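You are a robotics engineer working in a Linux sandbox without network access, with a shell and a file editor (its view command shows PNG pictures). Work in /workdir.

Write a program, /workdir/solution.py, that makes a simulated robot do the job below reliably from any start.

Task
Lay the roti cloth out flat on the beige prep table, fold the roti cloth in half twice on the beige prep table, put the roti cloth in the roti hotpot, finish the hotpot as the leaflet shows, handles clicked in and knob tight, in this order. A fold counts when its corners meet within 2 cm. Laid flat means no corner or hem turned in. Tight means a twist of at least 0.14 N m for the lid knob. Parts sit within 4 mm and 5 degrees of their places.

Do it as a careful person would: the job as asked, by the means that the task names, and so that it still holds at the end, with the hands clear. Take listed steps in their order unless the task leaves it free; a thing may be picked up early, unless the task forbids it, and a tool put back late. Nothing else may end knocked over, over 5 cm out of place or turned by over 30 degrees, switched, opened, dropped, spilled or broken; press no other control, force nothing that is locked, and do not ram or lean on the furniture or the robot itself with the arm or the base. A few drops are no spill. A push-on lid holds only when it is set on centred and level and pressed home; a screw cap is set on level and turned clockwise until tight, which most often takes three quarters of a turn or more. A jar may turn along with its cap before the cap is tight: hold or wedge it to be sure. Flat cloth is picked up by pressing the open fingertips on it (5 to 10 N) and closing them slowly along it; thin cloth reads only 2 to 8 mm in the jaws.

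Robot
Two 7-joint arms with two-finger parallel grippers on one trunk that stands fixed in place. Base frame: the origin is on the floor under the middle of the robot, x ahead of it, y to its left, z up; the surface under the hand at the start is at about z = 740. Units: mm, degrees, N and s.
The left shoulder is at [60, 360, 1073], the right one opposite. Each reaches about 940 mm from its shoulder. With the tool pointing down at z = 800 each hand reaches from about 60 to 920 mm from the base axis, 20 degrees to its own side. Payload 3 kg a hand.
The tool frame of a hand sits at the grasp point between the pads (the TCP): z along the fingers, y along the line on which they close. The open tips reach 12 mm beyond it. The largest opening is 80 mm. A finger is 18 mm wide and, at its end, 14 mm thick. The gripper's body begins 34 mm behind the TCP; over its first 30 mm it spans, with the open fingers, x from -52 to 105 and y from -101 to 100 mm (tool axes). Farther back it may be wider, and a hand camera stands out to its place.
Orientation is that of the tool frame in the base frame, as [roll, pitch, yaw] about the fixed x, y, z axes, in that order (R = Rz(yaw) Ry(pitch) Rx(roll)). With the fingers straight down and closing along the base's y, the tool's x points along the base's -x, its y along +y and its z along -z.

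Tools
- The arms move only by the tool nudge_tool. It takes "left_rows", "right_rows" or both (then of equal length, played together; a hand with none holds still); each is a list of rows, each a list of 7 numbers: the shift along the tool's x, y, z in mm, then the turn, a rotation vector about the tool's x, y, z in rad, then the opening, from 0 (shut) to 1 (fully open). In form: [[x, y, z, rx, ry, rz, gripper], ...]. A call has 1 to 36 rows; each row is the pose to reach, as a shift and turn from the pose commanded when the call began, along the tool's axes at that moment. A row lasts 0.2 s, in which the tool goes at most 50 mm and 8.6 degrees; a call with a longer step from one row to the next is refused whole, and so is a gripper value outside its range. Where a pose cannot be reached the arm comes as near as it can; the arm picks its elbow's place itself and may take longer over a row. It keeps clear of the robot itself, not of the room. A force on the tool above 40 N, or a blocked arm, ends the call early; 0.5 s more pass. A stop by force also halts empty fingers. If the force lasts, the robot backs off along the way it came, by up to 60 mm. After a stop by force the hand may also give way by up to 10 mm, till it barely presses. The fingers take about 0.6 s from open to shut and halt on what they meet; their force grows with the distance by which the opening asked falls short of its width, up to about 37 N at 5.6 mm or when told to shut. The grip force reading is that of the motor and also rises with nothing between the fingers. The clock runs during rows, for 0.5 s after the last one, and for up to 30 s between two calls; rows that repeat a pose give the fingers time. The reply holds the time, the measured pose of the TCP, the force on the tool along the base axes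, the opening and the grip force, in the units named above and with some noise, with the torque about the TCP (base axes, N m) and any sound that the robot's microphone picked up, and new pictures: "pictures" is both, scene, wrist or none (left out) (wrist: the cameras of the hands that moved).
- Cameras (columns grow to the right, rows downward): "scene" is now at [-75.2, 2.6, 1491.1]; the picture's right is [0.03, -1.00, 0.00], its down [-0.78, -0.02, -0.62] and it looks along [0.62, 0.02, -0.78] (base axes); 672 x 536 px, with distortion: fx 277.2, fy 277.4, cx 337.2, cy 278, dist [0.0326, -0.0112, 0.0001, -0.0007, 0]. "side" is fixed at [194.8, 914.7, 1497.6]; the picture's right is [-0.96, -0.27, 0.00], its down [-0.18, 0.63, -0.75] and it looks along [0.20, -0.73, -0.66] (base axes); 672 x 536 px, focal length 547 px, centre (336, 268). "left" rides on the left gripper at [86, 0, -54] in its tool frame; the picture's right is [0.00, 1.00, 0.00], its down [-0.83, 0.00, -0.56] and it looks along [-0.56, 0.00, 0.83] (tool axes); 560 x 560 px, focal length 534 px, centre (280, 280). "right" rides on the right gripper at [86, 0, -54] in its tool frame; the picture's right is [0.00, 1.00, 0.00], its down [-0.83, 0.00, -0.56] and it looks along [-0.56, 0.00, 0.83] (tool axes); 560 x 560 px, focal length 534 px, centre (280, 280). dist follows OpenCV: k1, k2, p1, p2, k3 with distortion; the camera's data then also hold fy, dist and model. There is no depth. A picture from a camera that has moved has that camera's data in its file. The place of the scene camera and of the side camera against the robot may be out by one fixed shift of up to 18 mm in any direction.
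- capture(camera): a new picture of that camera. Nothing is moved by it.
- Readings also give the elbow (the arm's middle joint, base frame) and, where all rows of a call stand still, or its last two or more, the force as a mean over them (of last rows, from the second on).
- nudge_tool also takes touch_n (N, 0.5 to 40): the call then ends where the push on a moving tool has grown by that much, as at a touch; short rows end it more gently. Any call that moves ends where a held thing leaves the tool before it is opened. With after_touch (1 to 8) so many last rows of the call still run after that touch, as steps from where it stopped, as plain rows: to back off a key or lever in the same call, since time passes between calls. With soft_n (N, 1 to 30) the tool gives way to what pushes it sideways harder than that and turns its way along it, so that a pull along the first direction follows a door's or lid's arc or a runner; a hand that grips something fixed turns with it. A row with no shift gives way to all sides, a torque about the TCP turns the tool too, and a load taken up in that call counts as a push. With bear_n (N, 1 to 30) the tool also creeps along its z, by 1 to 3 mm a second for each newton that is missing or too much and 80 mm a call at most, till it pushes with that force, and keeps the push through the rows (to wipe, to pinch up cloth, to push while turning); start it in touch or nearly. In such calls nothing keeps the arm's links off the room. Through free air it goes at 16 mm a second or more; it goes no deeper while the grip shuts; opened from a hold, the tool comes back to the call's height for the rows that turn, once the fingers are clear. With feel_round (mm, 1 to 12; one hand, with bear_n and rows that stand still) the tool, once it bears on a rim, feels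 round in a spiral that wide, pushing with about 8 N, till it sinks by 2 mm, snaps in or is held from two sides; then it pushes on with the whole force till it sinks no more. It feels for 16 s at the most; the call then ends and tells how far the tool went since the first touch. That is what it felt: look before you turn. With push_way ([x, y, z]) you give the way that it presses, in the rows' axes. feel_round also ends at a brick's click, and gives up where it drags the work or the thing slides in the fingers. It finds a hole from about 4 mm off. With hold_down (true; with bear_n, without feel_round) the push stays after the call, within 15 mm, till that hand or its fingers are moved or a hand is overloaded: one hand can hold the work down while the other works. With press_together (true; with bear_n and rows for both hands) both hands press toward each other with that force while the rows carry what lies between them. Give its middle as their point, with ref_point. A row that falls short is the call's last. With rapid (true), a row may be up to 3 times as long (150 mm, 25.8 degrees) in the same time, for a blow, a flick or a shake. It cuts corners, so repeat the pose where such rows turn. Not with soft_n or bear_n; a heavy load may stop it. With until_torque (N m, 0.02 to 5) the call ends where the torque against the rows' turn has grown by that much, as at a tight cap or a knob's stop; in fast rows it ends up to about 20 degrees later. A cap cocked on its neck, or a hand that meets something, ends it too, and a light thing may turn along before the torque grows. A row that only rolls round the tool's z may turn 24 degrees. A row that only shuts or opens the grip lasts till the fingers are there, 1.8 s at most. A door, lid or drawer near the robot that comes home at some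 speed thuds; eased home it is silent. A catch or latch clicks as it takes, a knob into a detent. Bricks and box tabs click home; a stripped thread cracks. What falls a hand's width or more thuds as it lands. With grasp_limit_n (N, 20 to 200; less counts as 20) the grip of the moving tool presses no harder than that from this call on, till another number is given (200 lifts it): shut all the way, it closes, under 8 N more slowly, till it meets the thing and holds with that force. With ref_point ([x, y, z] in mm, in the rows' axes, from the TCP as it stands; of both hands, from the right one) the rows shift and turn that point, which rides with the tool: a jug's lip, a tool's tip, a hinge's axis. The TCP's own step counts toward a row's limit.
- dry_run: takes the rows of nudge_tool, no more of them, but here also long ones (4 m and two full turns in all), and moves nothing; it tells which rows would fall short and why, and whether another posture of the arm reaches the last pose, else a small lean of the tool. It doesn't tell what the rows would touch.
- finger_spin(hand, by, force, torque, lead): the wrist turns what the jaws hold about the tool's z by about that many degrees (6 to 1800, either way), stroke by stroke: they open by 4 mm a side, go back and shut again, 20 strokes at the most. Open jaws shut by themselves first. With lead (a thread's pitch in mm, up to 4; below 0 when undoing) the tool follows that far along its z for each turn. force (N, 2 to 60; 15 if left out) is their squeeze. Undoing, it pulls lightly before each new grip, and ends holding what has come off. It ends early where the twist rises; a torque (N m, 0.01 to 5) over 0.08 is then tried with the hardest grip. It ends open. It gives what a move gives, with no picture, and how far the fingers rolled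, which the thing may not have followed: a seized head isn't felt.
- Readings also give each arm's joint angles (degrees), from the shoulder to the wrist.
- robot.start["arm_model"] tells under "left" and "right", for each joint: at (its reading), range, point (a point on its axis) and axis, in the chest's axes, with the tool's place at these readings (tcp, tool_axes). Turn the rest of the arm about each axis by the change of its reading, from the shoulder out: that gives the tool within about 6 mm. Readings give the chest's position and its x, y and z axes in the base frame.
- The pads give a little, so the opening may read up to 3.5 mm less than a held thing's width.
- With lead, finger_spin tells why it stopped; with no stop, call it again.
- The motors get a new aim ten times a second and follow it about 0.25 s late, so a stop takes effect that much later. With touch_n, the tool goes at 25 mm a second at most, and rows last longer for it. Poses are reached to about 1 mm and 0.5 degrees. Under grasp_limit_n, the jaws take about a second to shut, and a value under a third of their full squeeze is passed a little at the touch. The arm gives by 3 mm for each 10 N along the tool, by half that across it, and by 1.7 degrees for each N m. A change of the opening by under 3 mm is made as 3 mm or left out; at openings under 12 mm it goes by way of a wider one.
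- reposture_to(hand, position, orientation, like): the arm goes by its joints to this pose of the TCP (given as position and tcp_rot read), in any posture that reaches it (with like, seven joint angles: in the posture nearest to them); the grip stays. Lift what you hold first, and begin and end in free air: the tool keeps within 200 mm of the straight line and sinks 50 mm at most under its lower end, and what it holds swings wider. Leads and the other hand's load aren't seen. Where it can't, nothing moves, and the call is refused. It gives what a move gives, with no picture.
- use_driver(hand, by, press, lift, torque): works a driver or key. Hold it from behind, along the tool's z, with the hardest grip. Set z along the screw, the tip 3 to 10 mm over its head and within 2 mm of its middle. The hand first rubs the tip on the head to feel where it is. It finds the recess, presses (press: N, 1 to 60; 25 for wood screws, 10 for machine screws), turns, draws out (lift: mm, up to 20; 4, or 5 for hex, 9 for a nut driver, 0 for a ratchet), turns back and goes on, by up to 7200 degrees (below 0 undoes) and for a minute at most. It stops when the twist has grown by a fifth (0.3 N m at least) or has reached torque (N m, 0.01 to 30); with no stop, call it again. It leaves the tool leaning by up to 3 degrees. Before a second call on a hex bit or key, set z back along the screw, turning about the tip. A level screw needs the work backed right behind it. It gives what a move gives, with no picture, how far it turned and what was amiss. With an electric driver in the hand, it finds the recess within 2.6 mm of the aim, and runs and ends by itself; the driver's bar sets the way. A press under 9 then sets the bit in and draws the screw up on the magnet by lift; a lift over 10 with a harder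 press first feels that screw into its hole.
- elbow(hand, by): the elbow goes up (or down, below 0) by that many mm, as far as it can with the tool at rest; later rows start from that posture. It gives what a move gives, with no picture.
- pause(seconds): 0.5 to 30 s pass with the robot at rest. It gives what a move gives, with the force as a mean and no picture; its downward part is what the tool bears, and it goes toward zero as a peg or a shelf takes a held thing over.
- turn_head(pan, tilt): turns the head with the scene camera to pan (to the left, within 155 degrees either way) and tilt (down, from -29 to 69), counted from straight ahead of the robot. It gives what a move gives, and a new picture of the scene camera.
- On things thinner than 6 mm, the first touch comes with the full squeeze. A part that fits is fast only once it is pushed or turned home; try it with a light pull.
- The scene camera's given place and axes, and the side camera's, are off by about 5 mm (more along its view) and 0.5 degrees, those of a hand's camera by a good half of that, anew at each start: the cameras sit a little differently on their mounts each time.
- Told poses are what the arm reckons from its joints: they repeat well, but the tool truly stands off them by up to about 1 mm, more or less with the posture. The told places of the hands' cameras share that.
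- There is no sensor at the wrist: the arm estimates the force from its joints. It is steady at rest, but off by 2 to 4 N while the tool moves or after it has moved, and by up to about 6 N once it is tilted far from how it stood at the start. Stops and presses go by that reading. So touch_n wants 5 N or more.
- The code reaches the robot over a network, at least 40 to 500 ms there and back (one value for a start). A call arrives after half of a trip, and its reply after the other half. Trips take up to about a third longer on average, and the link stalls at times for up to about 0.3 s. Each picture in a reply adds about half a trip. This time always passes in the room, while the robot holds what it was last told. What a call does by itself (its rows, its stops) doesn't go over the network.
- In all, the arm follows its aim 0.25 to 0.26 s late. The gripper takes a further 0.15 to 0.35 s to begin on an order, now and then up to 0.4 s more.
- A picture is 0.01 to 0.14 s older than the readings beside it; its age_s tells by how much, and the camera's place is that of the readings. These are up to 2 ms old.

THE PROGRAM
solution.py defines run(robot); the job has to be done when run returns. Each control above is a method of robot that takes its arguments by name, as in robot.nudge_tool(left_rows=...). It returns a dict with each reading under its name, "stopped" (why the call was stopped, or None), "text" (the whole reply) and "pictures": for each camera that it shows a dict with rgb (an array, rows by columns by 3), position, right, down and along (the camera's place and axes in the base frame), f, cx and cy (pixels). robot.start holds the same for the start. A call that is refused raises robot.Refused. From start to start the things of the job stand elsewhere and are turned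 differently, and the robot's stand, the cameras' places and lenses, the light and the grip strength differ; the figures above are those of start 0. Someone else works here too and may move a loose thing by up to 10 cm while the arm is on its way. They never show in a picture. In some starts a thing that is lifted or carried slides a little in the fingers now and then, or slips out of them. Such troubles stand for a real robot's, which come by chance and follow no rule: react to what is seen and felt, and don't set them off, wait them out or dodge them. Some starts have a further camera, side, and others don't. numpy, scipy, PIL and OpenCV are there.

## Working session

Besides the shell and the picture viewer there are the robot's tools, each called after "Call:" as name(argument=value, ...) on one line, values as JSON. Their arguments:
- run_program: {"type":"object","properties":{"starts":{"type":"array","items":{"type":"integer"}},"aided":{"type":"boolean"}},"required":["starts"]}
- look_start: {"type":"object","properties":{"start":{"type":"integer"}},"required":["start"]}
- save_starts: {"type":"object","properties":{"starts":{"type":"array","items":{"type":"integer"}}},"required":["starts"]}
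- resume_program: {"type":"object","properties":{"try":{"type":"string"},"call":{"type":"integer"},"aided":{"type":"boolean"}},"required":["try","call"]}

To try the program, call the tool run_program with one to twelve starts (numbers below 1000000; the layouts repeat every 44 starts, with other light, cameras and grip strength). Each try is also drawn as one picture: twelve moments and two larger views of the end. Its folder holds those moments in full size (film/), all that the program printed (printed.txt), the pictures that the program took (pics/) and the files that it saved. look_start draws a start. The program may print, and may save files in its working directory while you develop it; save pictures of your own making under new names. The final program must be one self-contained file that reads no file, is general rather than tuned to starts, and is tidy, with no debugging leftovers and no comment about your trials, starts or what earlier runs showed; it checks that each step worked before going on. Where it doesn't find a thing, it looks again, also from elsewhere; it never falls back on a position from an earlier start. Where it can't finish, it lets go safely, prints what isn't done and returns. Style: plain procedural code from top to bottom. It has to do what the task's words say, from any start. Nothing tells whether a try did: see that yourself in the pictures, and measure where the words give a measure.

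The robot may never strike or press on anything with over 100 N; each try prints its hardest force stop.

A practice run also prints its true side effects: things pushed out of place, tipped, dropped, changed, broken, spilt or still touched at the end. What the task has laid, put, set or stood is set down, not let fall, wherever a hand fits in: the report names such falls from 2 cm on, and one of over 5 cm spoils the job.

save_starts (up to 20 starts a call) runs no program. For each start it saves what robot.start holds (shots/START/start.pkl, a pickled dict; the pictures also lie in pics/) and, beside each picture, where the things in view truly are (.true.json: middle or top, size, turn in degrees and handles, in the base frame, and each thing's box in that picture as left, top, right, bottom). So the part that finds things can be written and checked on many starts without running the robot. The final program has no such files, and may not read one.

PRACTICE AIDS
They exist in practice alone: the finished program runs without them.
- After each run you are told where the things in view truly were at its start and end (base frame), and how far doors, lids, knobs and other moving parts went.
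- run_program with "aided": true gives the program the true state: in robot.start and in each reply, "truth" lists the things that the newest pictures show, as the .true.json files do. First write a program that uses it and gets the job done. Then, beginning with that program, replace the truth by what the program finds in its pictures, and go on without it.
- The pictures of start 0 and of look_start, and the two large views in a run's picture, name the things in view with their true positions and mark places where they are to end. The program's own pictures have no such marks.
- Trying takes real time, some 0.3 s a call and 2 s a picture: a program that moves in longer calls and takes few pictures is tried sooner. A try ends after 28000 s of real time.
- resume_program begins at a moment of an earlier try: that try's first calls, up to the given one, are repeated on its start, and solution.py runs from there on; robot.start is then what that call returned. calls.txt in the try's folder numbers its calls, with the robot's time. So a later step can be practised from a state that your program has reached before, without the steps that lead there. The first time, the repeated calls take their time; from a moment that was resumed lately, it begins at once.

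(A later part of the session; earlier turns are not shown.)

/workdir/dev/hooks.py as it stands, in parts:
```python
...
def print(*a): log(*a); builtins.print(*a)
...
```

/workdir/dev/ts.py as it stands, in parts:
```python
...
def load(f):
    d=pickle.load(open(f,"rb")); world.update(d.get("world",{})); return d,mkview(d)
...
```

```bash
cd /workdir; cat src/cloth.py
```

```text
# ---------------------------------------------------------------- handling cloth

def view_cloth(robot, z=TABLE + 2):
    cloth = locate(robot, "left", "roti cloth", lambda view: find_cloth(view, z), world["cloth"], TABLE, within=90)
    world["cloth"] = cloth["centre"]
    return cloth


def pinch_pose(hand, place, yaw, tilts=(0, 6, -6, 12, -12, 18, 24, 30)):
    """The least tilted pose in which the hand has room to pinch at a place, if there is one."""
    poses = (tip_pose(hand, place, 3, yaw, tilt) for tilt in tilts)
    return next((pose for pose in poses if has_room(hand, pose)), None)


def corner_pose(hand, tip, out, turn, inset=40):
    return pinch_pose(hand, tip - inset * toward(out), out + turn)


def holds_cloth(hand):
    return gap_of(hand) > 0.8


def pinch(robot, poses, gap=46):
    """Press the open fingertips on the cloth and close them slowly along it. Tells whether all hands hold it."""
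    for opening in (gap, gap + 10, gap + 20):
        if not descend(robot, poses, opening):
            return False
        gaps = np.concatenate([[opening] * 3, np.arange(opening - 5.5, 0, -5.5), [0] * 4])
        # Rows that only shut the grip would each wait for the fingers, so the hand stirs a little.
        stirs = 0.3 * (-1.0) ** np.arange(len(gaps)) * (np.diff(gaps, prepend=opening) < 0)
        play(robot, {hand: [shifted(pose_of(hand), *stir * toward(pose[3])) for stir in stirs]
                     for hand, pose in poses.items()}, gaps, bear_n=8)
        poses = {hand: pose for hand, pose in poses.items() if not holds_cloth(hand)}
        if not poses:
            return True
        rise(robot, poses, 20)
    return False


def smooth_out(robot, ways):
    """Let pinched corners go, stroking each outward so that it lies flat."""
    gaps = np.concatenate([[0, 0], np.linspace(12, 44, 8), [44]])
    runs = np.concatenate([[0, 0], np.linspace(3, 22, 8), [22]])
    play(robot, {hand: [shifted(pose_of(hand), *run * toward(way)) for run in runs] for hand, way in ways.items()},
         gaps, bear_n=5)
    rise(robot, ways, 60)


def let_cloth_go(robot, hands):
    """Lower the hands to the table, open them and take them away."""
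    for hand in hands:
        if holds_cloth(hand) and grip[hand] == 0:
            move(robot, {hand: [shifted(pose_of(hand), z=min(TABLE + 35 - pose_of(hand)[2], 0))]}, step=25)
    move(robot, {hand: [pose_of(hand)] for hand in hands}, hold=2, gap=50)
    rise(robot, hands, 60)
    park(robot, "right")


def slide(robot, stations, gap):
    """Press the left hand's open fingertips on the cloth and take them through these poses. Tells whether it went so."""
    if not descend(robot, {"left": stations[0]}, gap):
        return False
    stations = [shifted(pose, z=pose_of("left")[2] - stations[0][2]) for pose in stations]
    track = stations[:1] * 6
    for start, end in zip(stations, stations[1:]):
        count = int(max(np.linalg.norm(end[:2] - start[:2]) / 20, abs(end[3] - start[3]) / 7.5)) + 1
        track += list(np.linspace(start, end, count + 1)[1:])
    free = play(robot, {"left": track + track[-1:]}, bear_n=8)
    rise(robot, ["left"], 50)
    return free


def shove(robot, at, to, turn=0.0, yaws=(-90, 90, 0, 180, -45, 45, -135, 135), gap=80):
    """Slide the cloth over the table as it lies."""
    for yaw in yaws:
        start = tip_pose("left", at, 5, yaw)
        stations = [start, shifted(start, *(to - at), yaw=turn)]
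        if all(has_room("left", pose) for pose in stations):
            world["cloth"] = to + turned(world["cloth"] - at, turn)
            return slide(robot, stations, gap)
    return False


def both_hands(x, y, span, height, yaw):
    return {"right": leaning("right", [x, y], height, yaw), "left": leaning("left", [x, y + span], height, -yaw)}


def carry_with_both(robot, stations, **options):
    arrived = move(robot, {hand: [station[hand] for station in stations] for hand in HANDS}, **options)
    return arrived and all(holds_cloth(hand) for hand in HANDS)


# ---------------------------------------------------------------- spreading the cloth

def follows(first, second):
    """Whether the checks allow that one hem joins these corners, with the cloth to the left of it."""
    return first["kind"][1] == second["kind"][0] and first["kind"][0] != second["kind"][1]


def flat_corners(cloth):
    """The corners counterclockwise from the near right one, if the cloth lies flat with nothing turned in."""
    corners = [bend for bend in cloth["bends"] if bend["fit"] > 0.7]
    if len(corners) != 4 or not all(map(follows, corners, corners[1:] + corners[:1])):
        return None
    tips = np.array([corner["tip"] for corner in corners])
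    if np.linalg.norm(tips - np.roll(tips, 1, axis=0), axis=1).min() < SIDE - 11 or cloth["area"] < 0.94:
        return None
    return np.roll(tips, -tips.sum(axis=1).argmin(), axis=0)


def drag_out(robot, cloth, tried, chance):
    """Pull a corner, or else what sticks out most, away from the heap and over the free part of the table."""
    middle = open_place()
    places = [np.maximum(middle + 160 * toward(angle), [world["front"] + 75, 0]) for angle in range(0, 360, 30)]
    rim = [{"fit": 0.0, "tip": tip, "out": heading(tip - cloth["centre"])} for tip in cloth["outline"][::90]]
    choices = []
    for bend, place in itertools.product(cloth["bends"] + rim, places):
        pull, sticks_out = place - bend["tip"], bend["tip"] - cloth["centre"]
        merit = (2 * bend["fit"] + np.linalg.norm(sticks_out) / 300 + unit(pull) @ unit(sticks_out)
                 + min(np.linalg.norm(pull), 200) / 200 + 0.6 * unit(place - middle) @ unit(pull)
                 - 0.7 * sum(np.linalg.norm(bend["tip"] - spot) < 60 for spot in tried[-3:]) + chance.normal(0, 0.05 * len(tried)))
        choices.append((merit, bend, place))
    for _, bend, place in sorted(choices, key=lambda choice: -choice[0]):
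        starts = (corner_pose("left", bend["tip"], bend["out"], turn, inset)
                  for inset in (40, 60) for turn in (180, 0, 150, -150, 30, -30))
        start = next((pose for pose in starts if pose is not None), None)
        if start is None:
            continue
        way, wrist = heading(place - start[:2]), middle_yaw("left", place)
        end = leaning("left", place, 7, np.clip(start[3] + wrap(way - bend["out"]), wrist - 145, wrist + 145))
        if not has_room("left", end):
            continue
        tried.append(bend["tip"])
        if not pinch(robot, {"left": start}, gap=50):
            return let_cloth_go(robot, ["left"])
        move(robot, {"left": [shifted(pose_of("left"), z=14), shifted((start + end) / 2, z=14), end]}, step=20)
        smooth_out(robot, {"left": bend["out"] + end[3] - start[3]})
        world["cloth"], tried[-1] = place - 100 * toward(way), place + 45 * toward(way)
        return
    raise GiveUp("no part of the cloth can be taken")


def open_place():
    """Where the spread cloth has room to turn."""
    return np.array([max(world["front"] + 200, 455), world["left edge"] - 205])


def rough_side(cloth, even):
    """The middle of the cloth's smooth part, and the heading from there to where most is creased or missing."""
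    plan, mask = cloth["plan"], cloth["mask"]
    points = np.dstack([plan["x"], plan["y"]])
    rough = grown(mask, -15) & (even < 0.75)
    middle = points[np.unravel_index(cv2.GaussianBlur(even, (0, 0), 15).argmax(), even.shape)]
    if cloth["area"] > 0.6:
        middle, angle = best_square(cloth)
        rough |= ~mask & (np.abs(turned_all(points - middle, -angle)).max(axis=2) < SIDE / 2 - 2)
    offsets, ways = points[rough] - middle, np.arange(0, 360, 10)
    cosines = np.cos(np.radians(ways)[:, None] - np.arctan2(offsets[:, 1], offsets[:, 0]))
    return middle, ways[(cosines.clip(0) ** 3 @ np.linalg.norm(offsets, axis=1)).argmax()]


def choose_stroke(cloth, even, strokes, idle):
    """Where to press the cloth and which way to draw it out, after so many strokes of which the last few were idle."""
    middle, way = rough_side(cloth, even)
    points = np.column_stack([cloth["plan"]["x"][cloth["mask"]], cloth["plan"]["y"][cloth["mask"]]])
    spreads, ways = np.linalg.eigh(np.cov(points.T))
    pleated = spreads[0] < 0.8 * spreads[1]
    if strokes == 0 and cloth["area"] < 0.6 or not pleated and idle < 2:
        return middle - 30 * (cloth["area"] > 0.6) * toward(way), way
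    across = heading(ways[:, 0])
    way = -90 + 50 * (idle // 2) if idle else way
    way = way + wrap(across - way, 180) if pleated and idle < 4 else way
    depths = points @ toward(way)
    return points[depths < depths.min() + 70].mean(axis=0), way


def pressing_places(cloth, even, near, yaws):
    """Places, finger gaps and yaws, the best first, at which both fingertips stand on smooth cloth."""
    plan, depth = cloth["plan"], cv2.distanceTransform(cloth["mask"].astype(np.uint8), cv2.DIST_L2, 5)
    places, choices = plan["origin"] + 8 * np.argwhere(depth[::8, ::8] > 20)[:, ::-1], []
    for gap, yaw in itertools.product((80, 52, 28), yaws):
        tips = [places + side * (gap / 2 + 7) * toward(yaw + 90) for side in (-1, 1)]
        smooth, inside = (np.minimum(*(sample(image, plan, tip) for tip in tips)) for image in (even, depth))
        merits = np.minimum(smooth, 0.85) + gap / 400 - np.linalg.norm(places - near, axis=1) / 220
        choices += [(merit, place, gap, yaw) for merit, place in zip(merits[inside > 15], places[inside > 15])]
    return [choice[1:] for choice in sorted(choices, key=lambda choice: -choice[0])]


def iron(robot, cloth, strokes, idle):
    """Slide the creased side of the cloth over the table's left edge, so that it falls open, and draw it back."""
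    even, centre, place = evenness(cloth), cloth["centre"], open_place()
    near, way = choose_stroke(cloth, even, strokes, idle)
    turn = wrap(90 - way)
    for (pin, gap, _), yaw in itertools.product(pressing_places(cloth, even, near, [way]), (-90, 90)):
        start = tip_pose("left", pin, 5, yaw - turn)
        stations = [start] + [shifted(start, *(place + turned(pin - centre, angle) - pin), yaw=angle)
                              for angle in np.linspace(0, turn, int(abs(turn) / 14) + 2)]
        length = SIDE * 2 ** 0.5 - ((pin - cloth["outline"]) @ toward(way)).max()
        stations += [shifted(stations[-1], y=y - stations[-1][1]) for y in world["left edge"] - np.array([27] * 4 + [length + 25])]
        if all(has_room("left", pose) for pose in stations):
            world["cloth"] = stations[-1][:2] + [0, length - 195]
            return slide(robot, stations, gap)
    return False


def fetch_heap(robot, cloth):
    """Draw the heap by its smoothest part to where it has room."""
    even, place = evenness(cloth), open_place()
    return any(shove(robot, pin, place + 50 * unit(place - cloth["centre"]), yaws=(yaw, yaw - 180), gap=gap)
               for pin, gap, yaw in pressing_places(cloth, even, rough_side(cloth, even)[0], range(0, 180, 30)))


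def spread(robot):
    """Work on the cloth until it lies flat on the table, and give its corners."""
    strokes, idle, area = 0, 0, 0.0
    for _ in range(SPREADING_MOVES):
        cloth = view_cloth(robot)
        corners = flat_corners(cloth)
        if corners is not None:
            return corners
        if cloth["area"] < 0.6 and np.linalg.norm(open_place() - cloth["centre"]) > 140 and fetch_heap(robot, cloth):
            continue
        idle = 0 if cloth["area"] > area + 0.15 * (1 - area) else idle + 1
        iron(robot, cloth, strokes, idle)
        strokes, area = strokes + 1, cloth["area"]
    raise GiveUp("the cloth won't lie flat")


# ---------------------------------------------------------------- folding the cloth

def view_folded(robot, z):
    return box_of(view_cloth(robot, z))


def fold_line_grips(corners):
    right, left = corners[:2].mean(axis=0), corners[2:].mean(axis=0)
    along = heading(left - right)
    grips = {"right": pinch_pose("right", right + 20 * toward(along), along, (0, -5, -10)),
             "left": pinch_pose("left", left - 20 * toward(along), along + 180, (0,))}
    return None if any(pose is None for pose in grips.values()) else grips


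def square_up(robot, corners):
    """Slide the flat cloth as little as lets both hands take it by its middle line."""
    centre, turn = corners.mean(axis=0), wrap(90 - heading(corners[2:].sum(axis=0) - corners[:2].sum(axis=0)))
    places = [np.array([world["front"] + x, world["pot"]["centre"][1] + y]) for x in range(145, 260, 12) for y in range(340, 450, 10)]
    for to in sorted(places, key=lambda place: np.linalg.norm(place - centre)):
        moved = to + turned_all(corners - centre, turn)
        if all(fold_line_grips(moved + margin) for margin in ((5, 5), (0, -8))):
            lead = 60 * unit(to - centre)
            return shove(robot, centre + lead, to + turned(lead, turn), turn)
    return False


def fold_once(robot):
    """Lift the flat cloth by its middle line, so that its halves hang together, and lay it down as a strip."""
    for _ in range(3):
        corners = spread(robot)
        grips = fold_line_grips(corners)
        if grips or not square_up(robot, corners):
            break
    if not grips:
        return False
    span = np.linalg.norm(grips["left"][:2] - grips["right"][:2]) + 1
    x, y = max(world["front"] + 45, 400), world["pot"]["centre"][1] + 262
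    hang = [both_hands(x + run, y, span, height, 90) for run, height in ((100, 150), (180, 165))]
    lay = [both_hands(x + run, y, span, height, 90) for run, height in ((180, 125), (130, 100), (40, 25), (0, 10), (0, 8))]
    laid = (pinch(robot, grips, gap=50)
            and carry_with_both(robot, [{hand: shifted(pose_of(hand), z=30) for hand in HANDS}] + hang, step=25, hold=4)
            and carry_with_both(robot, lay, step=20))
    let_cloth_go(robot, HANDS)
    world["cloth"] = np.array([x + 50, y + span / 2])
    strip = view_folded(robot, TABLE + 5)
    return laid and abs(strip["width"] - SIDE / 2) < 9 and abs(strip["length"] - SIDE) < 14


def edge_pose(x, y, height, lean=SCOOP_LEAN):
    """The left hand's fingertips at this place, with the hand leaned out over the table's left edge."""
    return tip_pose("left", [x, y], height, 0, 0, -lean)


def push_over_edge(robot, length):
    """Slide the folded cloth until it lies square with one end over the table's left edge. Gives its right end's middle."""
    wanted = world["left edge"] + OVERHANG - length
    for _ in range(4):
        box = view_folded(robot, TABLE + 5)
        skew = wrap(box["heading"] - 90, 90)
        reach = box["length"] if abs(wrap(box["heading"] - 90, 180)) < 45 else box["width"]
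        end = box["centre"] - reach / 2 * toward(90 + skew)
        if abs(end[1] - wanted) < 5 and abs(skew) < 3:
            return end, skew
        x = np.clip(end[0], world["front"] + 85, 540)
        shove(robot, end + (length - 62) * toward(90 + skew), np.array([x, wanted + length - 62]), -skew, yaws=(-90, 90))
    return None, 0


def scoop(robot, x):
    """Close the left hand round what hangs over the table's left edge, one finger from below. Gives the thickness held."""
    def lower_tip_at(out, height, gap):
        across = toward(SCOOP_LEAN) * gap / 2
        return edge_pose(x, world["left edge"] + out - across[0], height + across[1])

    approach = [edge_pose(x, world["left edge"] + 30, 90, 20), lower_tip_at(55, -36, 80), lower_tip_at(5, -36, 80)]
    closing = [(5, -26, 80), (5, -16, 72), (5, -8, 60), (4, -3, 48), (4, 0, 36), (3, 1, 24), (3, 2, 12)] + [(3, 3, 0)] * 4
    if move(robot, {"left": approach}, gap=80):
        play(robot, {"left": [lower_tip_at(*row) for row in closing]}, [row[2] for row in closing])
    return gap_of("left")


def back_off_edge(robot):
    move(robot, {"left": [pose_of("left")]}, hold=2, gap=30)
    move(robot, {"left": [shifted(pose_of("left"), y=60), shifted(pose_of("left"), y=60, z=100)]}, step=20)


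def fold_again(robot):
    """Take the strip's left end at the table's edge and lay it over onto the right end."""
    for _ in range(3):
        end, skew = push_over_edge(robot, SIDE)
        if end is None:
            return False
        off_middle = (SIDE / 4 - 48) * toward(skew)
        start = end + off_middle + SIDE * toward(90 + skew)
        if 1.2 < scoop(robot, start[0]) < 8:
            break
        back_off_edge(robot)
    else:
        return False
    crease = end[1] + SIDE / 2
    radius = world["left edge"] + 3 - crease
    arc = [edge_pose(np.interp(angle, [0, 180], [start[0], end[0] + off_middle[0]]), crease + radius * toward(angle)[0],
                     0.8 * radius * toward(angle)[1] + angle / 15, np.interp(angle, [30, 130], [SCOOP_LEAN, -27]))
           for angle in range(15, 181, 15)]
    move(robot, {"left": arc}, step=25)
    move(robot, {"left": [pose_of("left")]}, hold=3, gap=20)
    move(robot, {"left": [shifted(pose_of("left"), y=-35, z=8), shifted(pose_of("left"), y=-50, z=60)]}, step=15)
    world["cloth"] = end + [0, SIDE / 4]
    packet = view_folded(robot, TABLE + 7)
    return SIDE / 2 - 14 < packet["width"] and packet["length"] < SIDE / 2 + 12


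def fold_cloth(robot):
    for _ in range(3):
        if fold_once(robot) and fold_again(robot):
            return
    raise GiveUp("the folds don't come out true")


def stow_cloth(robot):
    """Take the folded cloth by its open edges at the table's edge and lay it on the floor of the pot."""
    packet = view_folded(robot, TABLE + 7)
    turn = 180 - wrap(packet["heading"] - 90, 90)
    if not shove(robot, packet["centre"], packet["centre"], turn, yaws=(-135, -90, -170)):
        raise GiveUp("the folded cloth can't be turned")
    pot = locate_pot(robot, "left")
    for _ in range(3):
        end, skew = push_over_edge(robot, SIDE / 2 - 4)
        if end is not None and 2.6 < scoop(robot, end[0] - SIDE / 4 + 55 - SIDE / 2 * toward(skew)[1]) < 10:
            break
        back_off_edge(robot)
    else:
        raise GiveUp("the folded cloth can't be taken")
    x, edge = pose_of("left")[0], world["left edge"]
    move(robot, {"left": [edge_pose(x, edge - 10, 50), edge_pose(x, edge - 60, 130, 20), edge_pose(x, edge - 120, 200, 0)]}, step=20, hold=2)
    stations = [leaning("left", pot["centre"] + [55 - SIDE / 4, y], height, 0)
                for y, height in ((-68, 215), (-68, 130), (-38, 108), (17, 60), (42, 30))]
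    move(robot, {"left": stations[:1]}, step=30, hold=3)
    move(robot, {"left": stations[1:]}, step=15, hold=2)
    move(robot, {"left": [pose_of("left")]}, hold=3, gap=44)
    move(robot, {"left": [shifted(pose_of("left"), z=90)]}, step=15)
    world["cloth"] = pot["centre"]
    packet = view_folded(robot, POT_FLOOR + 7)
    park(robot, "left")
    if np.linalg.norm(packet["centre"] - pot["centre"]) > 45 or packet["length"] > SIDE / 2 + 18:
        raise GiveUp("the cloth doesn't lie folded in the hotpot")
```

```bash
cd /workdir; cat dev/b.sh dev/hooks.py dev/r.py dev/x3.py dev/x4.py; ls dev; ls; ls runs 2>/dev/null | tail -3
```

```text
cd /workdir; cat src/head.py src/arm.py src/see.py src/cloth.py src/pot.py src/main.py > solution.py
if [ -n "$1" ]; then cat dev/hooks.py >> solution.py; [ -n "$2" ] && cat dev/$2.py >> solution.py; echo "def run(robot): $1" >> solution.py; fi
python3 -c "import ast;ast.parse(open('solution.py').read())"; python3 -m pyflakes solution.py 2>/dev/null | grep -v redefinition; wc -l solution.py


# ======== DEV HOOKS
import pickle, builtins, functools, time, traceback
_n = [0]; _depth = [0]; _R = [None]
def log(*a):
    with open('log.txt', 'a') as f: builtins.print(f"{now.get('time_s', 0):6.0f}" + ' ' * (1 + _depth[0]), *a, file=f)
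def brief(v):
    if isinstance(v, (bool, np.bool_)) or v is None or isinstance(v, str): return str(v)
    if isinstance(v, (int, float, np.number)): return f'{float(v):.1f}'.rstrip('0').rstrip('.') if v else '0'
    if isinstance(v, dict): return '{' + ' '.join(f'{k}:{brief(x)}' for k, x in v.items() if k not in ('plan', 'mask', 'tinted', 'levels', 'outline', 'bends', 'hull', 'lay', 'lift')) + '}'
    if isinstance(v, (list, tuple, np.ndarray)): return '[' + ','.join(brief(x) for x in v) + ']' if len(v) < 9 else '..'
    return '_'
def tru(name): return [t for t in now.get('truth') or [] if t['name'] == name and 'centre' in t]
def _trace(name, args=True):
    f = globals()[name]
    @functools.wraps(f)
    def g(*a, **k):
        log(name, *(brief(x) for x in a[1:] if args), f'(call {_R[0].n})'); _depth[0] += 1
        try: r = f(*a, **k)
        finally: _depth[0] -= 1
        if r is not None: log(' ->', brief(r), 'gaps', now['left_finger_gap'], now['right_finger_gap'])
        return r
    globals()[name] = g
for _f in ('pinch', 'scoop', 'calibrate', 'take', 'press_down', 'twist', 'push_over_edge'): _trace(_f)
for _f in ('drag_out', 'fold_once', 'fold_again', 'stow_cloth', 'square_up', 'let_cloth_go', 'spread', 'fit_handles', 'fit_lid', 'fit_knob'): _trace(_f, False)
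_slide = slide
def slide(robot, stations, gap):
    r = _slide(robot, stations, gap)
    log('slide', brief(stations[0][[0, 1, 3]].round()), brief(stations[-1][[0, 1, 3]].round()), 'gap', round(gap), r, '' if np.linalg.norm(pose_of('left')[:2] - stations[-1][:2]) < 5 else 'OFF ' + brief(pose_of('left')))
    return r
_glance = glance
def glance(robot, hand, aim):
    v = _glance(robot, hand, aim); _n[0] += 1
    pic = dict(now['pictures'][hand]); name = traceback.extract_stack()[-4].name
    pickle.dump({'pic': pic, 'truth': now.get('truth'), 'tint': world['tint'][hand].copy(), 'position': v['position'], 'clear': v['clear'], 'aim': aim, 'world': dict(world), 'call': _R[0].n},
                open(f'{_n[0]:03d}_{name}.pkl', 'wb'))
    return v
_locate = locate
def locate(robot, hand, name, *a, **k):
    r = _locate(robot, hand, name, *a, **k)
    key = {'hotpot': 'roti hotpot', 'handle': 'hotpot handle', 'lid': 'hotpot lid'}.get(name, name); T = tru(key)
    if name == 'roti cloth':
        t = T[0] if T else None
        log(f'#{_n[0]} cloth a={r["area"]:.2f}', brief(r['centre'].round()), ' '.join(f"{'WPD'[sum(b['kind'])]}{b['fit']*100:.0f}" for b in r['bends'] if b['fit'] > .5), 'box', brief([box_of(r)[k] for k in ('length', 'width', 'heading')]),
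            t and (brief(t['own_corners']), t['lies_open'], t['top_z']), f'(call {_R[0].n})')
    else:
        T = sorted(T, key=lambda t: np.linalg.norm(r['centre'] - t['centre'][:2]))
        log(f'#{_n[0]}', name, brief(r), T and ('err', brief(r['centre'] - T[0]['centre'][:2]), T[0]['yaw']))
    return r
_move = move
def move(robot, paths, *a, **k):
    r = _move(robot, paths, *a, **k)
    if not r and not now['stopped']: log('MOVE SHORT', {h: (brief(pose_of(h)), brief(p[-1]), brief(now[h + '_joint angles'])) for h, p in paths.items()})
    return r
class Spy:
    def __init__(s, robot, n): s.r = robot; s.n = n; s.start = robot.start; s.Refused = robot.Refused
    def __getattr__(s, name):
        def call(**k):
            r = getattr(s.r, name)(**k); s.n += 1
            if name == 'reposture_to': log('reposture', k['hand'], brief(now[k['hand'] + '_joint angles']), brief(r[k['hand'] + '_joint angles']))
            odd = [l[:170] for l in r['text'].split('\n') if l.startswith(('heard', 'stopped')) or 'left the' in l]
            if odd: log('!!', *odd, f'(call {s.n})')
            return r
        return call
def print(*a): log(*a); builtins.print(*a)
_run = run
def dev(robot, body=None, saved=None, n=0):
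    robot = _R[0] = Spy(robot, n)
    try:
        if body is None: return _run(robot)
        now.update(robot.start); grip.update({h: 0 if gap_of(h) < 12 else min(gap_of(h), 80) for h in HANDS})
        if saved: world.update(pickle.loads(saved))
        body(robot)
    except GiveUp as e: print('GiveUp', e)
    except Exception: log(traceback.format_exc()); raise
    finally: log('END cpu', round(time.process_time()), brief(world.get('camera error')))
# usage: r.py BODY OVERRIDES run_start:view ... : builds a solution that resumes from these saved views
import sys,glob,pickle,subprocess,re
body,x=sys.argv[1],sys.argv[2]; saved={}
for spec in sys.argv[3:]:
    run,n=spec.split(':'); d=pickle.load(open(glob.glob(f'/workdir/runs/{run}/{int(n):03d}_*.pkl')[0],'rb'))
    t=[float(l.split()[1]) for l in open(f'/workdir/runs/{run}/calls.txt') if l.split()[0]==str(d['call'])][0]
    w=d['world']; w['cloth']=d['aim']
    saved[t]=(pickle.dumps(w),d['call']); print(run,'call',d['call'],'t',t)
subprocess.run(['sh','/workdir/dev/b.sh',f"dev(robot, {body}, *SAVED[min(SAVED, key=lambda t: abs(t - robot.start['time_s']))])",x if x!='-' else ''])
open('/workdir/solution.py','a').write(f'SAVED = {saved!r}\n')
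def cloth_test(robot):
    fold_cloth(robot); stow_cloth(robot)
def pot_test(robot):
    fit_handles(robot); fit_lid(robot); fit_knob(robot); park(robot, 'right')
_last = {}
def watch(robot, note):
    now.update(robot.capture(camera='scene'))
    P = pose_of('right'); A = axes(P); out = []
    for name in ('hotpot handle', 'hotpot lid', 'lid knob', 'handle tray', 'roti hotpot', 'roti cloth'):
        for t in tru(name):
            c = np.array(t['centre'])
            rel = A.T @ (c - P[:3])
            if np.linalg.norm(rel) < 45 and gap_of('right') < 38 and name != 'handle tray':
                out.append(f"HELD {name[-6:]} {brief(rel.round())} yaw {wrap(t['yaw'] - P[3], 180):.0f} tilt {t['tilt']}")
            elif name in _last and min(np.linalg.norm(c - o) for o in _last[name]) > 4:
                out.append(f"MOVED {name[-6:]} {brief(c)} by {min(np.linalg.norm(c - o) for o in _last[name]):.0f} yaw {t['yaw']} tilt {t.get('tilt')} hand {brief(P[:3].round())}")
        if tru(name): _last[name] = [np.array(t['centre']) for t in tru(name)]
    if out: log('W', note, f'gap {gap_of("right")}', *out)
_move2 = move
def move(robot, paths, *a, **k):
    r = _move2(robot, paths, *a, **k)
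    if 'right' in paths:
        if not r and 'left the' in str(now['stopped']):
            robot.pause(seconds=1.5); watch(robot, 'SLIP'); raise Slip()
        watch(robot, '')
    return r
class Slip(Exception): pass
def nearest_true(name, c): return min(tru(name), key=lambda t: np.linalg.norm(np.array(t['centre'][:2]) - c))
_take = take
_lost = []
def take(robot, name, finder, likely, top, grip_z, gap, width, yaw_of):
    if _lost:
        at = _lost.pop(); look(robot, 'right', at, 780); key = {'handle': 'hotpot handle', 'lid': 'hotpot lid'}.get(name, name)
        t = nearest_true(key, at); log('LOST', t)
        if t['tilt'] > 15: raise GiveUp('fell over')
        part = {'centre': np.array(t['centre'][:2]), 'heading': t['yaw']}
        pose = make_pose('right', part['centre'], grip_z - top + t['foot_top_z'][1], yaw_of(part))
        move(robot, {'right': [at_least(pose, 890), shifted(pose, z=30)]}, gap=gap); move(robot, {'right': [pose]}, step=12)
        set_gap(robot, 'right', 0); return part['centre']
    return _take(robot, name, finder, likely, top, grip_z, gap, width, yaw_of)
def one_handle(robot, socket):
    pot = locate_pot(robot, "right")
    socket += wrap(pot["sockets"] - socket, 180)
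    take(robot, "handle", find_handle, world["tray"] + [20, 0], HANDLE_TOP, HANDLE_TOP - 7, 40, 11.5, lambda handle: wrist_yaw(handle["centre"], handle["heading"]))
    place = pot["centre"] + SOCKET_RADIUS * toward(socket)
    over = make_pose("right", place, 856, wrist_yaw(place, socket + 90))
    move(robot, {"right": [at_least(pose_of("right"), 850)]}, step=20)
    move(robot, {"right": [at_least(pose_of("right"), 880), at_least(over, 880), over]}, hold=1)
    if press_down(robot, 24) > 841:
        rise(robot, ["right"], 6)
        if press_down(robot, 26, feel_round=3) > 841: raise GiveUp("a handle doesn't click in")
    let_part_go(robot, 35)
def assembly(robot):
    watch(robot, 'start'); world['pot']['centre'] = np.array(tru('roti hotpot')[0]['centre'][:2])
    check_right_camera(robot); first = locate_pot(robot, 'right')['sockets']
    for step in (lambda r: one_handle(r, first), lambda r: one_handle(r, first + 180), fit_lid, fit_knob):
        for _ in range(3):
            try: step(robot); break
            except Slip: _lost.append(pose_of('right')[:2]); rise(robot, ['right'], 40)
            except GiveUp as e: print('GiveUp', e); set_gap(robot, 'right', 60); rise(robot, ['right'], 60); break
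    park(robot, 'right')
a1.py
a2.py
a3.py
area.py
b.sh
crop.py
dbg.py
e1.py
e10.py
e11.py
e12.py
e13.py
e14.py
e15.py
e16.py
e17.py
e18.py
e19.py
e2.py
e20.py
e21.py
e22.py
e23.py
e24.py
e25.py
e26.py
e27.py
e28.py
e29.py
e3.py
e30.py
e31.py
e32.py
e33.py
e34.py
e35.py
e4.py
e5.py
e6.py
e7.py
e8.py
e9.py
ed.py
hooks.py
lib0.py
lib1.py
logs.sh
m0.png
m12.png
m24.png
m36.png
mk.sh
mont.py
p1.py
r.py
seq.py
show.sh
summ.py
summ2.py
t1.py
t2.py
t3.py
t4.py
t5.py
t6.py
t7.py
t8.py
t9.py
tri.py
ts.py
v.png
v2.png
vis.py
x1.py
x2.py
x3.py
x4.py
x5.py
dev
old
pics
runs
shots
solution.py
src
start0
066_start7
066_start8
067_start10
```

View /workdir/start0/pics/000_scene.png

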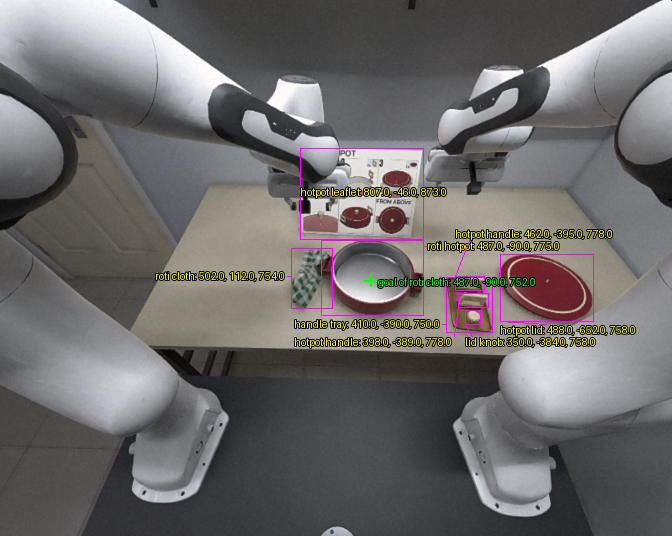

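```bash
cd /workdir; cat dev/x5.py; cat runs/067_start10/log.txt | cut -c1-220 | head -70; ls runs/067_start10; cat dev/logs.sh dev/area.py
```

```text
def st(robot, note, look=True):
    a = (brief(pose_of('right')), brief(now['right_ft_force']), now['right_torque'][2], now['right_finger_gap'], str(now['stopped'])[:40])
    if look: now.update(robot.capture(camera='scene'))
    log(note, *a, *[(brief(t['centre']), t['yaw']) for n in ('lid knob', 'hotpot lid', 'roti hotpot') for t in tru(n)])
def knob_test(robot):
    grip['right'] = 0; st(robot, 'start'); c = pose_of('right')[:2]; middle = middle_yaw('right', c)
    for _ in range(2):
        twist(robot, 250, 23, until_torque=0.25); st(robot, 'twist')
        [twist(robot, 7, 4) for _ in range(4)]; st(robot, 'small')
        height = pose_of("right")[2]
        set_gap(robot, "right", 50); st(robot, 'open')
        back = make_pose("right", c, height + 1, middle + 140)
        start = pose_of("right")
        play(robot, {"right": [shifted(start, z=height + 1 - start[2], yaw=angle) for angle in np.linspace(0, back[3] - start[3], 15)]}); st(robot, 'back')
        set_gap(robot, "right", 0); st(robot, 'shut')
   158  start [541.1,-57.9,857.4,216.5,0.1,0] [2.9,2.6,7.7] -0.16 35.0 None ('[542,-57,848]', 130.0) ('[542,-57,821]', -172.0) ('[541,-55,775]', -99.0)
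   158  twist 250 23 (call 1)
   166   -> -0.1 gaps 80.0 35.0
   166  twist [542,-57.9,856.3,-32.3,-0.1,-0.3] [2.4,0.6,13.2] -0.1 35.0 None ('[542,-58,847]', -118.0) ('[542,-58,821]', -172.0) ('[541,-55,775]', -99.0)
   166  twist 7 4 (call 3)
   168   -> -0 gaps 80.0 35.0
   168  twist 7 4 (call 4)
   170   -> -0.2 gaps 80.0 35.0
   170  twist 7 4 (call 5)
   171   -> 0 gaps 80.0 35.0
   171  twist 7 4 (call 6)
   173   -> -0.1 gaps 80.0 35.0
   173  small [541.6,-58.1,856.2,-60.2,0.1,-0.1] [0.9,0.9,14.3] -0.1 35.0 None ('[542,-58,847]', -146.0) ('[542,-58,821]', -172.0) ('[541,-55,775]', -99.0)
   175  open [541.7,-58.1,856.1,-60.2,0.1,-0.2] [0.1,-0.5,0.1] -0.1 50.0 None ('[542,-58,847]', -146.0) ('[542,-58,821]', -172.0) ('[541,-55,775]', -99.0)
   179  back [539.9,-59.1,851.5,217.4,0,-0.1] [-0.4,1.2,0.9] -0.19 50.0 None ('[542,-58,847]', -146.0) ('[542,-58,821]', -172.0) ('[541,-55,775]', -99.0)
   181  shut [540.3,-59,851.4,217,0,-0.1] [0.4,0.4,0.9] -0.1 35.1 None ('[542,-58,847]', -146.0) ('[542,-58,821]', -172.0) ('[542,-56,775]', -99.0)
   181  twist 250 23 (call 14)
   186   -> 0 gaps 80.0 35.1
   186  twist [542.6,-59.2,850.5,-33.1,-0.1,-0.1] [3,-3.2,15.3] 0.02 35.1 None ('[542,-58,846]', -36.0) ('[542,-58,821]', -172.0) ('[542,-56,775]', -99.0)
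   186  twist 7 4 (call 16)
   188   -> -0.2 gaps 80.0 35.1
   188  twist 7 4 (call 17)
   189   -> -0.2 gaps 80.0 35.1
   189  twist 7 4 (call 18)
   191   -> -0 gaps 80.0 35.1
   191  twist 7 4 (call 19)
   192   -> -0 gaps 80.0 35.1
   192  small [542,-59.7,850.3,-61.3,0.3,0.2] [0.4,-1.8,14.3] -0.03 35.1 None ('[542,-58,846]', -65.0) ('[542,-58,821]', -172.0) ('[542,-56,775]', -99.0)
   194  open [542,-59.8,850.3,-61.4,0.4,0.2] [1,0.7,0.7] 0.0 50.2 None ('[542,-58,846]', -65.0) ('[542,-58,821]', -173.0) ('[542,-56,775]', -99.0)
   198  back [540.6,-58.7,845.1,217.8,0,0.7] [-1,1,1.6] -0.17 50.2 None ('[542,-58,846]', -65.0) ('[542,-58,821]', -173.0) ('[542,-56,775]', -99.0)
   200  shut [540.2,-58.7,844.9,217.4,0,0.7] [-0.6,1.1,1.4] -0.04 34.2 None ('[542,-58,846]', -65.0) ('[542,-58,821]', -173.0) ('[542,-56,775]', -99.0)
   200  END cpu 2 {left:[0,0,0] right:[0,0,0]}
calls.txt
film
film.png
log.txt
pics
printed.txt
solution.py
cd /workdir; date; n=${1:-1}; for d in $(ls -d runs/*/ | tail -$n); do echo "=== $d"; if [ -n "$2" ]; then grep -E "$2" $d/log.txt; else cat $d/log.txt; fi | cut -c1-${3:-230}; done
import sys,glob,re
for d in sorted(glob.glob(f'/workdir/runs/{sys.argv[1]}_*'),key=lambda d:int(d.split('start')[1])):
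    s=open(d+'/log.txt').read()
    print(d.split('start')[1].rjust(3),' '.join(m[0] or m[1].replace('drag_out','D').replace('fold_once','| F1').replace('fold_again','F2').replace('stow_cloth','S') for m in re.findall(r'cloth a=0?(\S+)|(drag_out|fold_once|fold_again|stow_cloth|OFF|MOVE SHORT|!!|GiveUp|Stopped.*|Traceback|finished)',s)),'t=',s.strip().split('\n')[-1].split()[0])
```

```bash
cd /workdir; grep -h '!!' runs/066_*/log.txt | cut -c8-200 | sed 's/(call.*//; s/[0-9.]\+/N/g' | sed 's/^ *//' | sort | uniq -c | sort -rn | head -20; grep -h -A3 -B3 'SLIP' runs/066_*/log.txt | cut -c1-260; grep -l finger_spin dev/*.py; ls runs/066_start14/film | head -20
```

```text
     30 !! stopped in row N (right hand): the torque grew by the amount asked; the commanded pose is now the measured one 
     27 !! stopped in row N (right hand): the force on the tool passed its limit at N N (the readings are from after the stop); the commanded pose is now the measured one 
     22 !! heard: snap 
      3 !! stopped in row N (right hand): the held thing left the tool; the commanded pose is now the measured one 
      2 !! stopped in row N (right hand): it sank and bears again, or is held from two sides; the commanded pose is now the measured one 
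      1 !! heard: snap stopped in row N (right hand): it sank and bears again, or is held from two sides; the commanded pose is now the measured one 
dev/a1.py
00_0s.png
01_22s.png
02_35s.png
03_64s.png
04_83s.png
05_102s.png
06_121s.png
07_165s.png
08_193s.png
09_244s.png
10_288s.png
11_329s.png
```

```bash
cd /workdir; python3 -c "
import cv2,glob,numpy as np
a=cv2.imread('start0/pics/000_side.png'); print(a.shape)
import json
print(open(glob.glob('shots/0/pics/*right*.true.json')[0]).read()[:2500])
"; ls pics | head; ls runs/066_start14/pics | head -5; ls runs | head -30
```

```text
(536, 672, 3)
{"time_s": 0.0, "things": [{"name": "roti cloth", "centre": [502.0, 112.0, 754.0], "corners": [[374.0, 117.0, 746.0], [597.0, 44.0, 751.0], [635.0, 146.0, 741.0], [397.0, 155.0, 742.0]], "top_z": 803.0, "own_corners": [[405.0, 108.0, 741.0], [485.0, 157.0, 741.0], [635.0, 146.0, 741.0], [540.0, 54.0, 803.0]], "lies_open": 0.29}, {"name": "beige prep table", "top": [645.0, -180.0, 740.0], "size": [1580.0, 780.0], "yaw": -90.0}, {"name": "roti hotpot", "top": [487.0, -90.0, 752.0], "size": [176.0, 176.0], "yaw": 168.0}, {"name": "roti hotpot", "centre": [487.0, -90.0, 775.0], "size": [264.0, 320.0, 70.0], "yaw": 168.0, "tilt": 0, "foot_top_z": [740.0, 810.0], "box": [514, 0, 560, 63]}, {"name": "hotpot lid", "centre": [488.0, -652.0, 758.0], "size": [264.0, 264.0, 36.0], "yaw": 89.0, "tilt": 0, "foot_top_z": [740.0, 776.0]}, {"name": "lid knob", "centre": [350.0, -384.0, 758.0], "size": [36.0, 36.0, 29.0], "yaw": -96.0, "tilt": 0, "foot_top_z": [744.0, 773.0]}, {"name": "hotpot handle", "centre": [398.0, -389.0, 778.0], "size": [68.0, 14.0, 62.0], "yaw": -96.0, "tilt": 0, "foot_top_z": [747.0, 809.0]}, {"name": "hotpot handle", "centre": [462.0, -395.0, 778.0], "size": [68.0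, 14.0, 62.0], "yaw": -96.0, "tilt": 0, "foot_top_z": [747.0, 809.0]}, {"name": "handle tray", "centre": [410.0, -390.0, 750.0], "size": [110.0, 190.0, 21.0], "yaw": -96.0, "tilt": 0, "foot_top_z": [740.0, 761.0]}, {"name": "hotpot leaflet", "centre": [807.0, -46.0, 873.0], "size": [420.0, 193.0, 265.0], "yaw": -92.0, "tilt": 0, "foot_top_z": [740.0, 1005.0], "box": [346, 222, 560, 560]}]}
000_left.json
000_left.png
000_right.json
000_right.png
000_scene.json
002_start1
004_start0
005_start0
006_start0
006_start1
006_start2
006_start4
006_start5
006_start6
007_start1
007_start10
007_start11
007_start16
007_start2
007_start3
007_start4
007_start5
007_start6
007_start7
007_start8
007_start9
008_start5
009_start8
010_start8
011_start0
012_start8
013_start8
014_start8
015_start5
016_start5
```

```bash
cd /workdir; ls runs/066_start14/pics | wc -l; ls runs/064_start16/pics | tail -12; for s in 8 14 16; do echo == $s; grep -B4 -A4 'left the' runs/066_start$s/log.txt | cut -c1-240; done; grep -c snap runs/066_*/log.txt | tr '\n' ' '
```

```text
134
109_left.json
109_left.png
111_left.json
111_left.png
121_left.json
121_left.png
123_left.json
123_left.png
130_left.json
130_left.png
141_left.json
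141_left.png
== 8
    85   take lid _ [471,-572.4] 776 779 25 5.3 _ (call 67)
    92    #15 lid {centre:[516.4,-590.5] radius:106.8} ('err', '[-0.6,-0.5]', 147.0)
    98    W  gap 25.2 HELD ot lid [-1,0,21] yaw -51 tilt 0
   100    -> [516.4,-590.5] gaps 79.9 5.0
   100   !! stopped in row 5 (right hand): the held thing left the tool; the commanded pose is now the measured one (call 79)
   105  fit_lid (call 83)
   111   #16 hotpot {centre:[468,8] sockets:41.5 radius:127.4} ('err', '[-0,-0]', 132.0)
   116   LOST {'name': 'hotpot lid', 'centre': [516.0, -588.0, 758.0], 'size': [264.0, 264.0, 36.0], 'yaw': 147.0, 'tilt': 0, 'foot_top_z': [740.0, 776.0]}
   122   W  gap 24.7 HELD ot lid [0,1,21] yaw -51 tilt 0
== 14
    61  #10 hotpot {centre:[535.9,-111.1] sockets:42.2 radius:127.3} ('err', '[-1.1,-0.1]', 132.0)
    61  take handle _ [514.8,-396.8] 809 802 40 11.5 _ (call 48)
    66   #12 handle {centre:[546.9,-399.6] size:[65.7,11.3] heading:89.8} ('err', '[-0.1,0.4]', -90.0)
    72   -> [546.9,-399.6] gaps 80.1 11.5
    72  !! stopped in row 4 (right hand): the held thing left the tool; the commanded pose is now the measured one (call 60)
    83  #13 hotpot {centre:[535.7,-110.8] sockets:42.2 radius:127.5} ('err', '[-1.3,0.2]', 132.0)
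    86  LOST {'name': 'hotpot handle', 'centre': [548.0, -400.0, 778.0], 'size': [68.0, 14.0, 62.0], 'yaw': -90.0, 'tilt': 0, 'foot_top_z': [747.0, 809.0]}
    93  W  gap 11.5 HELD handle [0,-1,24] yaw 0 tilt 1
    96  W  gap 11.5 HELD handle [0,0,24] yaw 0 tilt 1
== 16
runs/066_start1/log.txt:2 runs/066_start10/log.txt:2 runs/066_start12/log.txt:1 runs/066_start13/log.txt:2 runs/066_start14/log.txt:2 runs/066_start15/log.txt:2 runs/066_start17/log.txt:2 runs/066_start3/log.txt:2 runs/066_start4/log.txt:2 runs/066_start5/log.txt:2 runs/066_start7/log.txt:2 runs/066_start8/log.txt:2 grep: runs/066_start16/log.txt: No such file or directory
```

```bash
cd /workdir; python3 - <<'E'
import pickle,glob,cv2,numpy as np
fs=sorted(glob.glob('runs/066_start14/*.pkl'))
print([f.split('/')[-1] for f in fs])
ims=[pickle.load(open(f,'rb'))['pic']['rgb'][...,::-1] for f in fs[:8]]
f=cv2.imread('runs/066_start14/film/04_83s.png'); print(f.shape)
cv2.imwrite('dev/v.png',np.hstack([ims[3],ims[4]]))
E
```

```text
['001_check_right_camera.pkl', '002_locate.pkl', '003_locate.pkl', '004_g.pkl', '005_g.pkl', '006_locate.pkl', '007_locate.pkl', '008_locate.pkl', '009_locate.pkl', '010_locate.pkl', '011_locate.pkl', '012_locate.pkl', '013_locate.pkl', '014_one_handle.pkl', '015_locate.pkl', '016_locate.pkl', '017_locate.pkl', '018_locate.pkl', '019_locate.pkl']
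(400, 640, 3)
```

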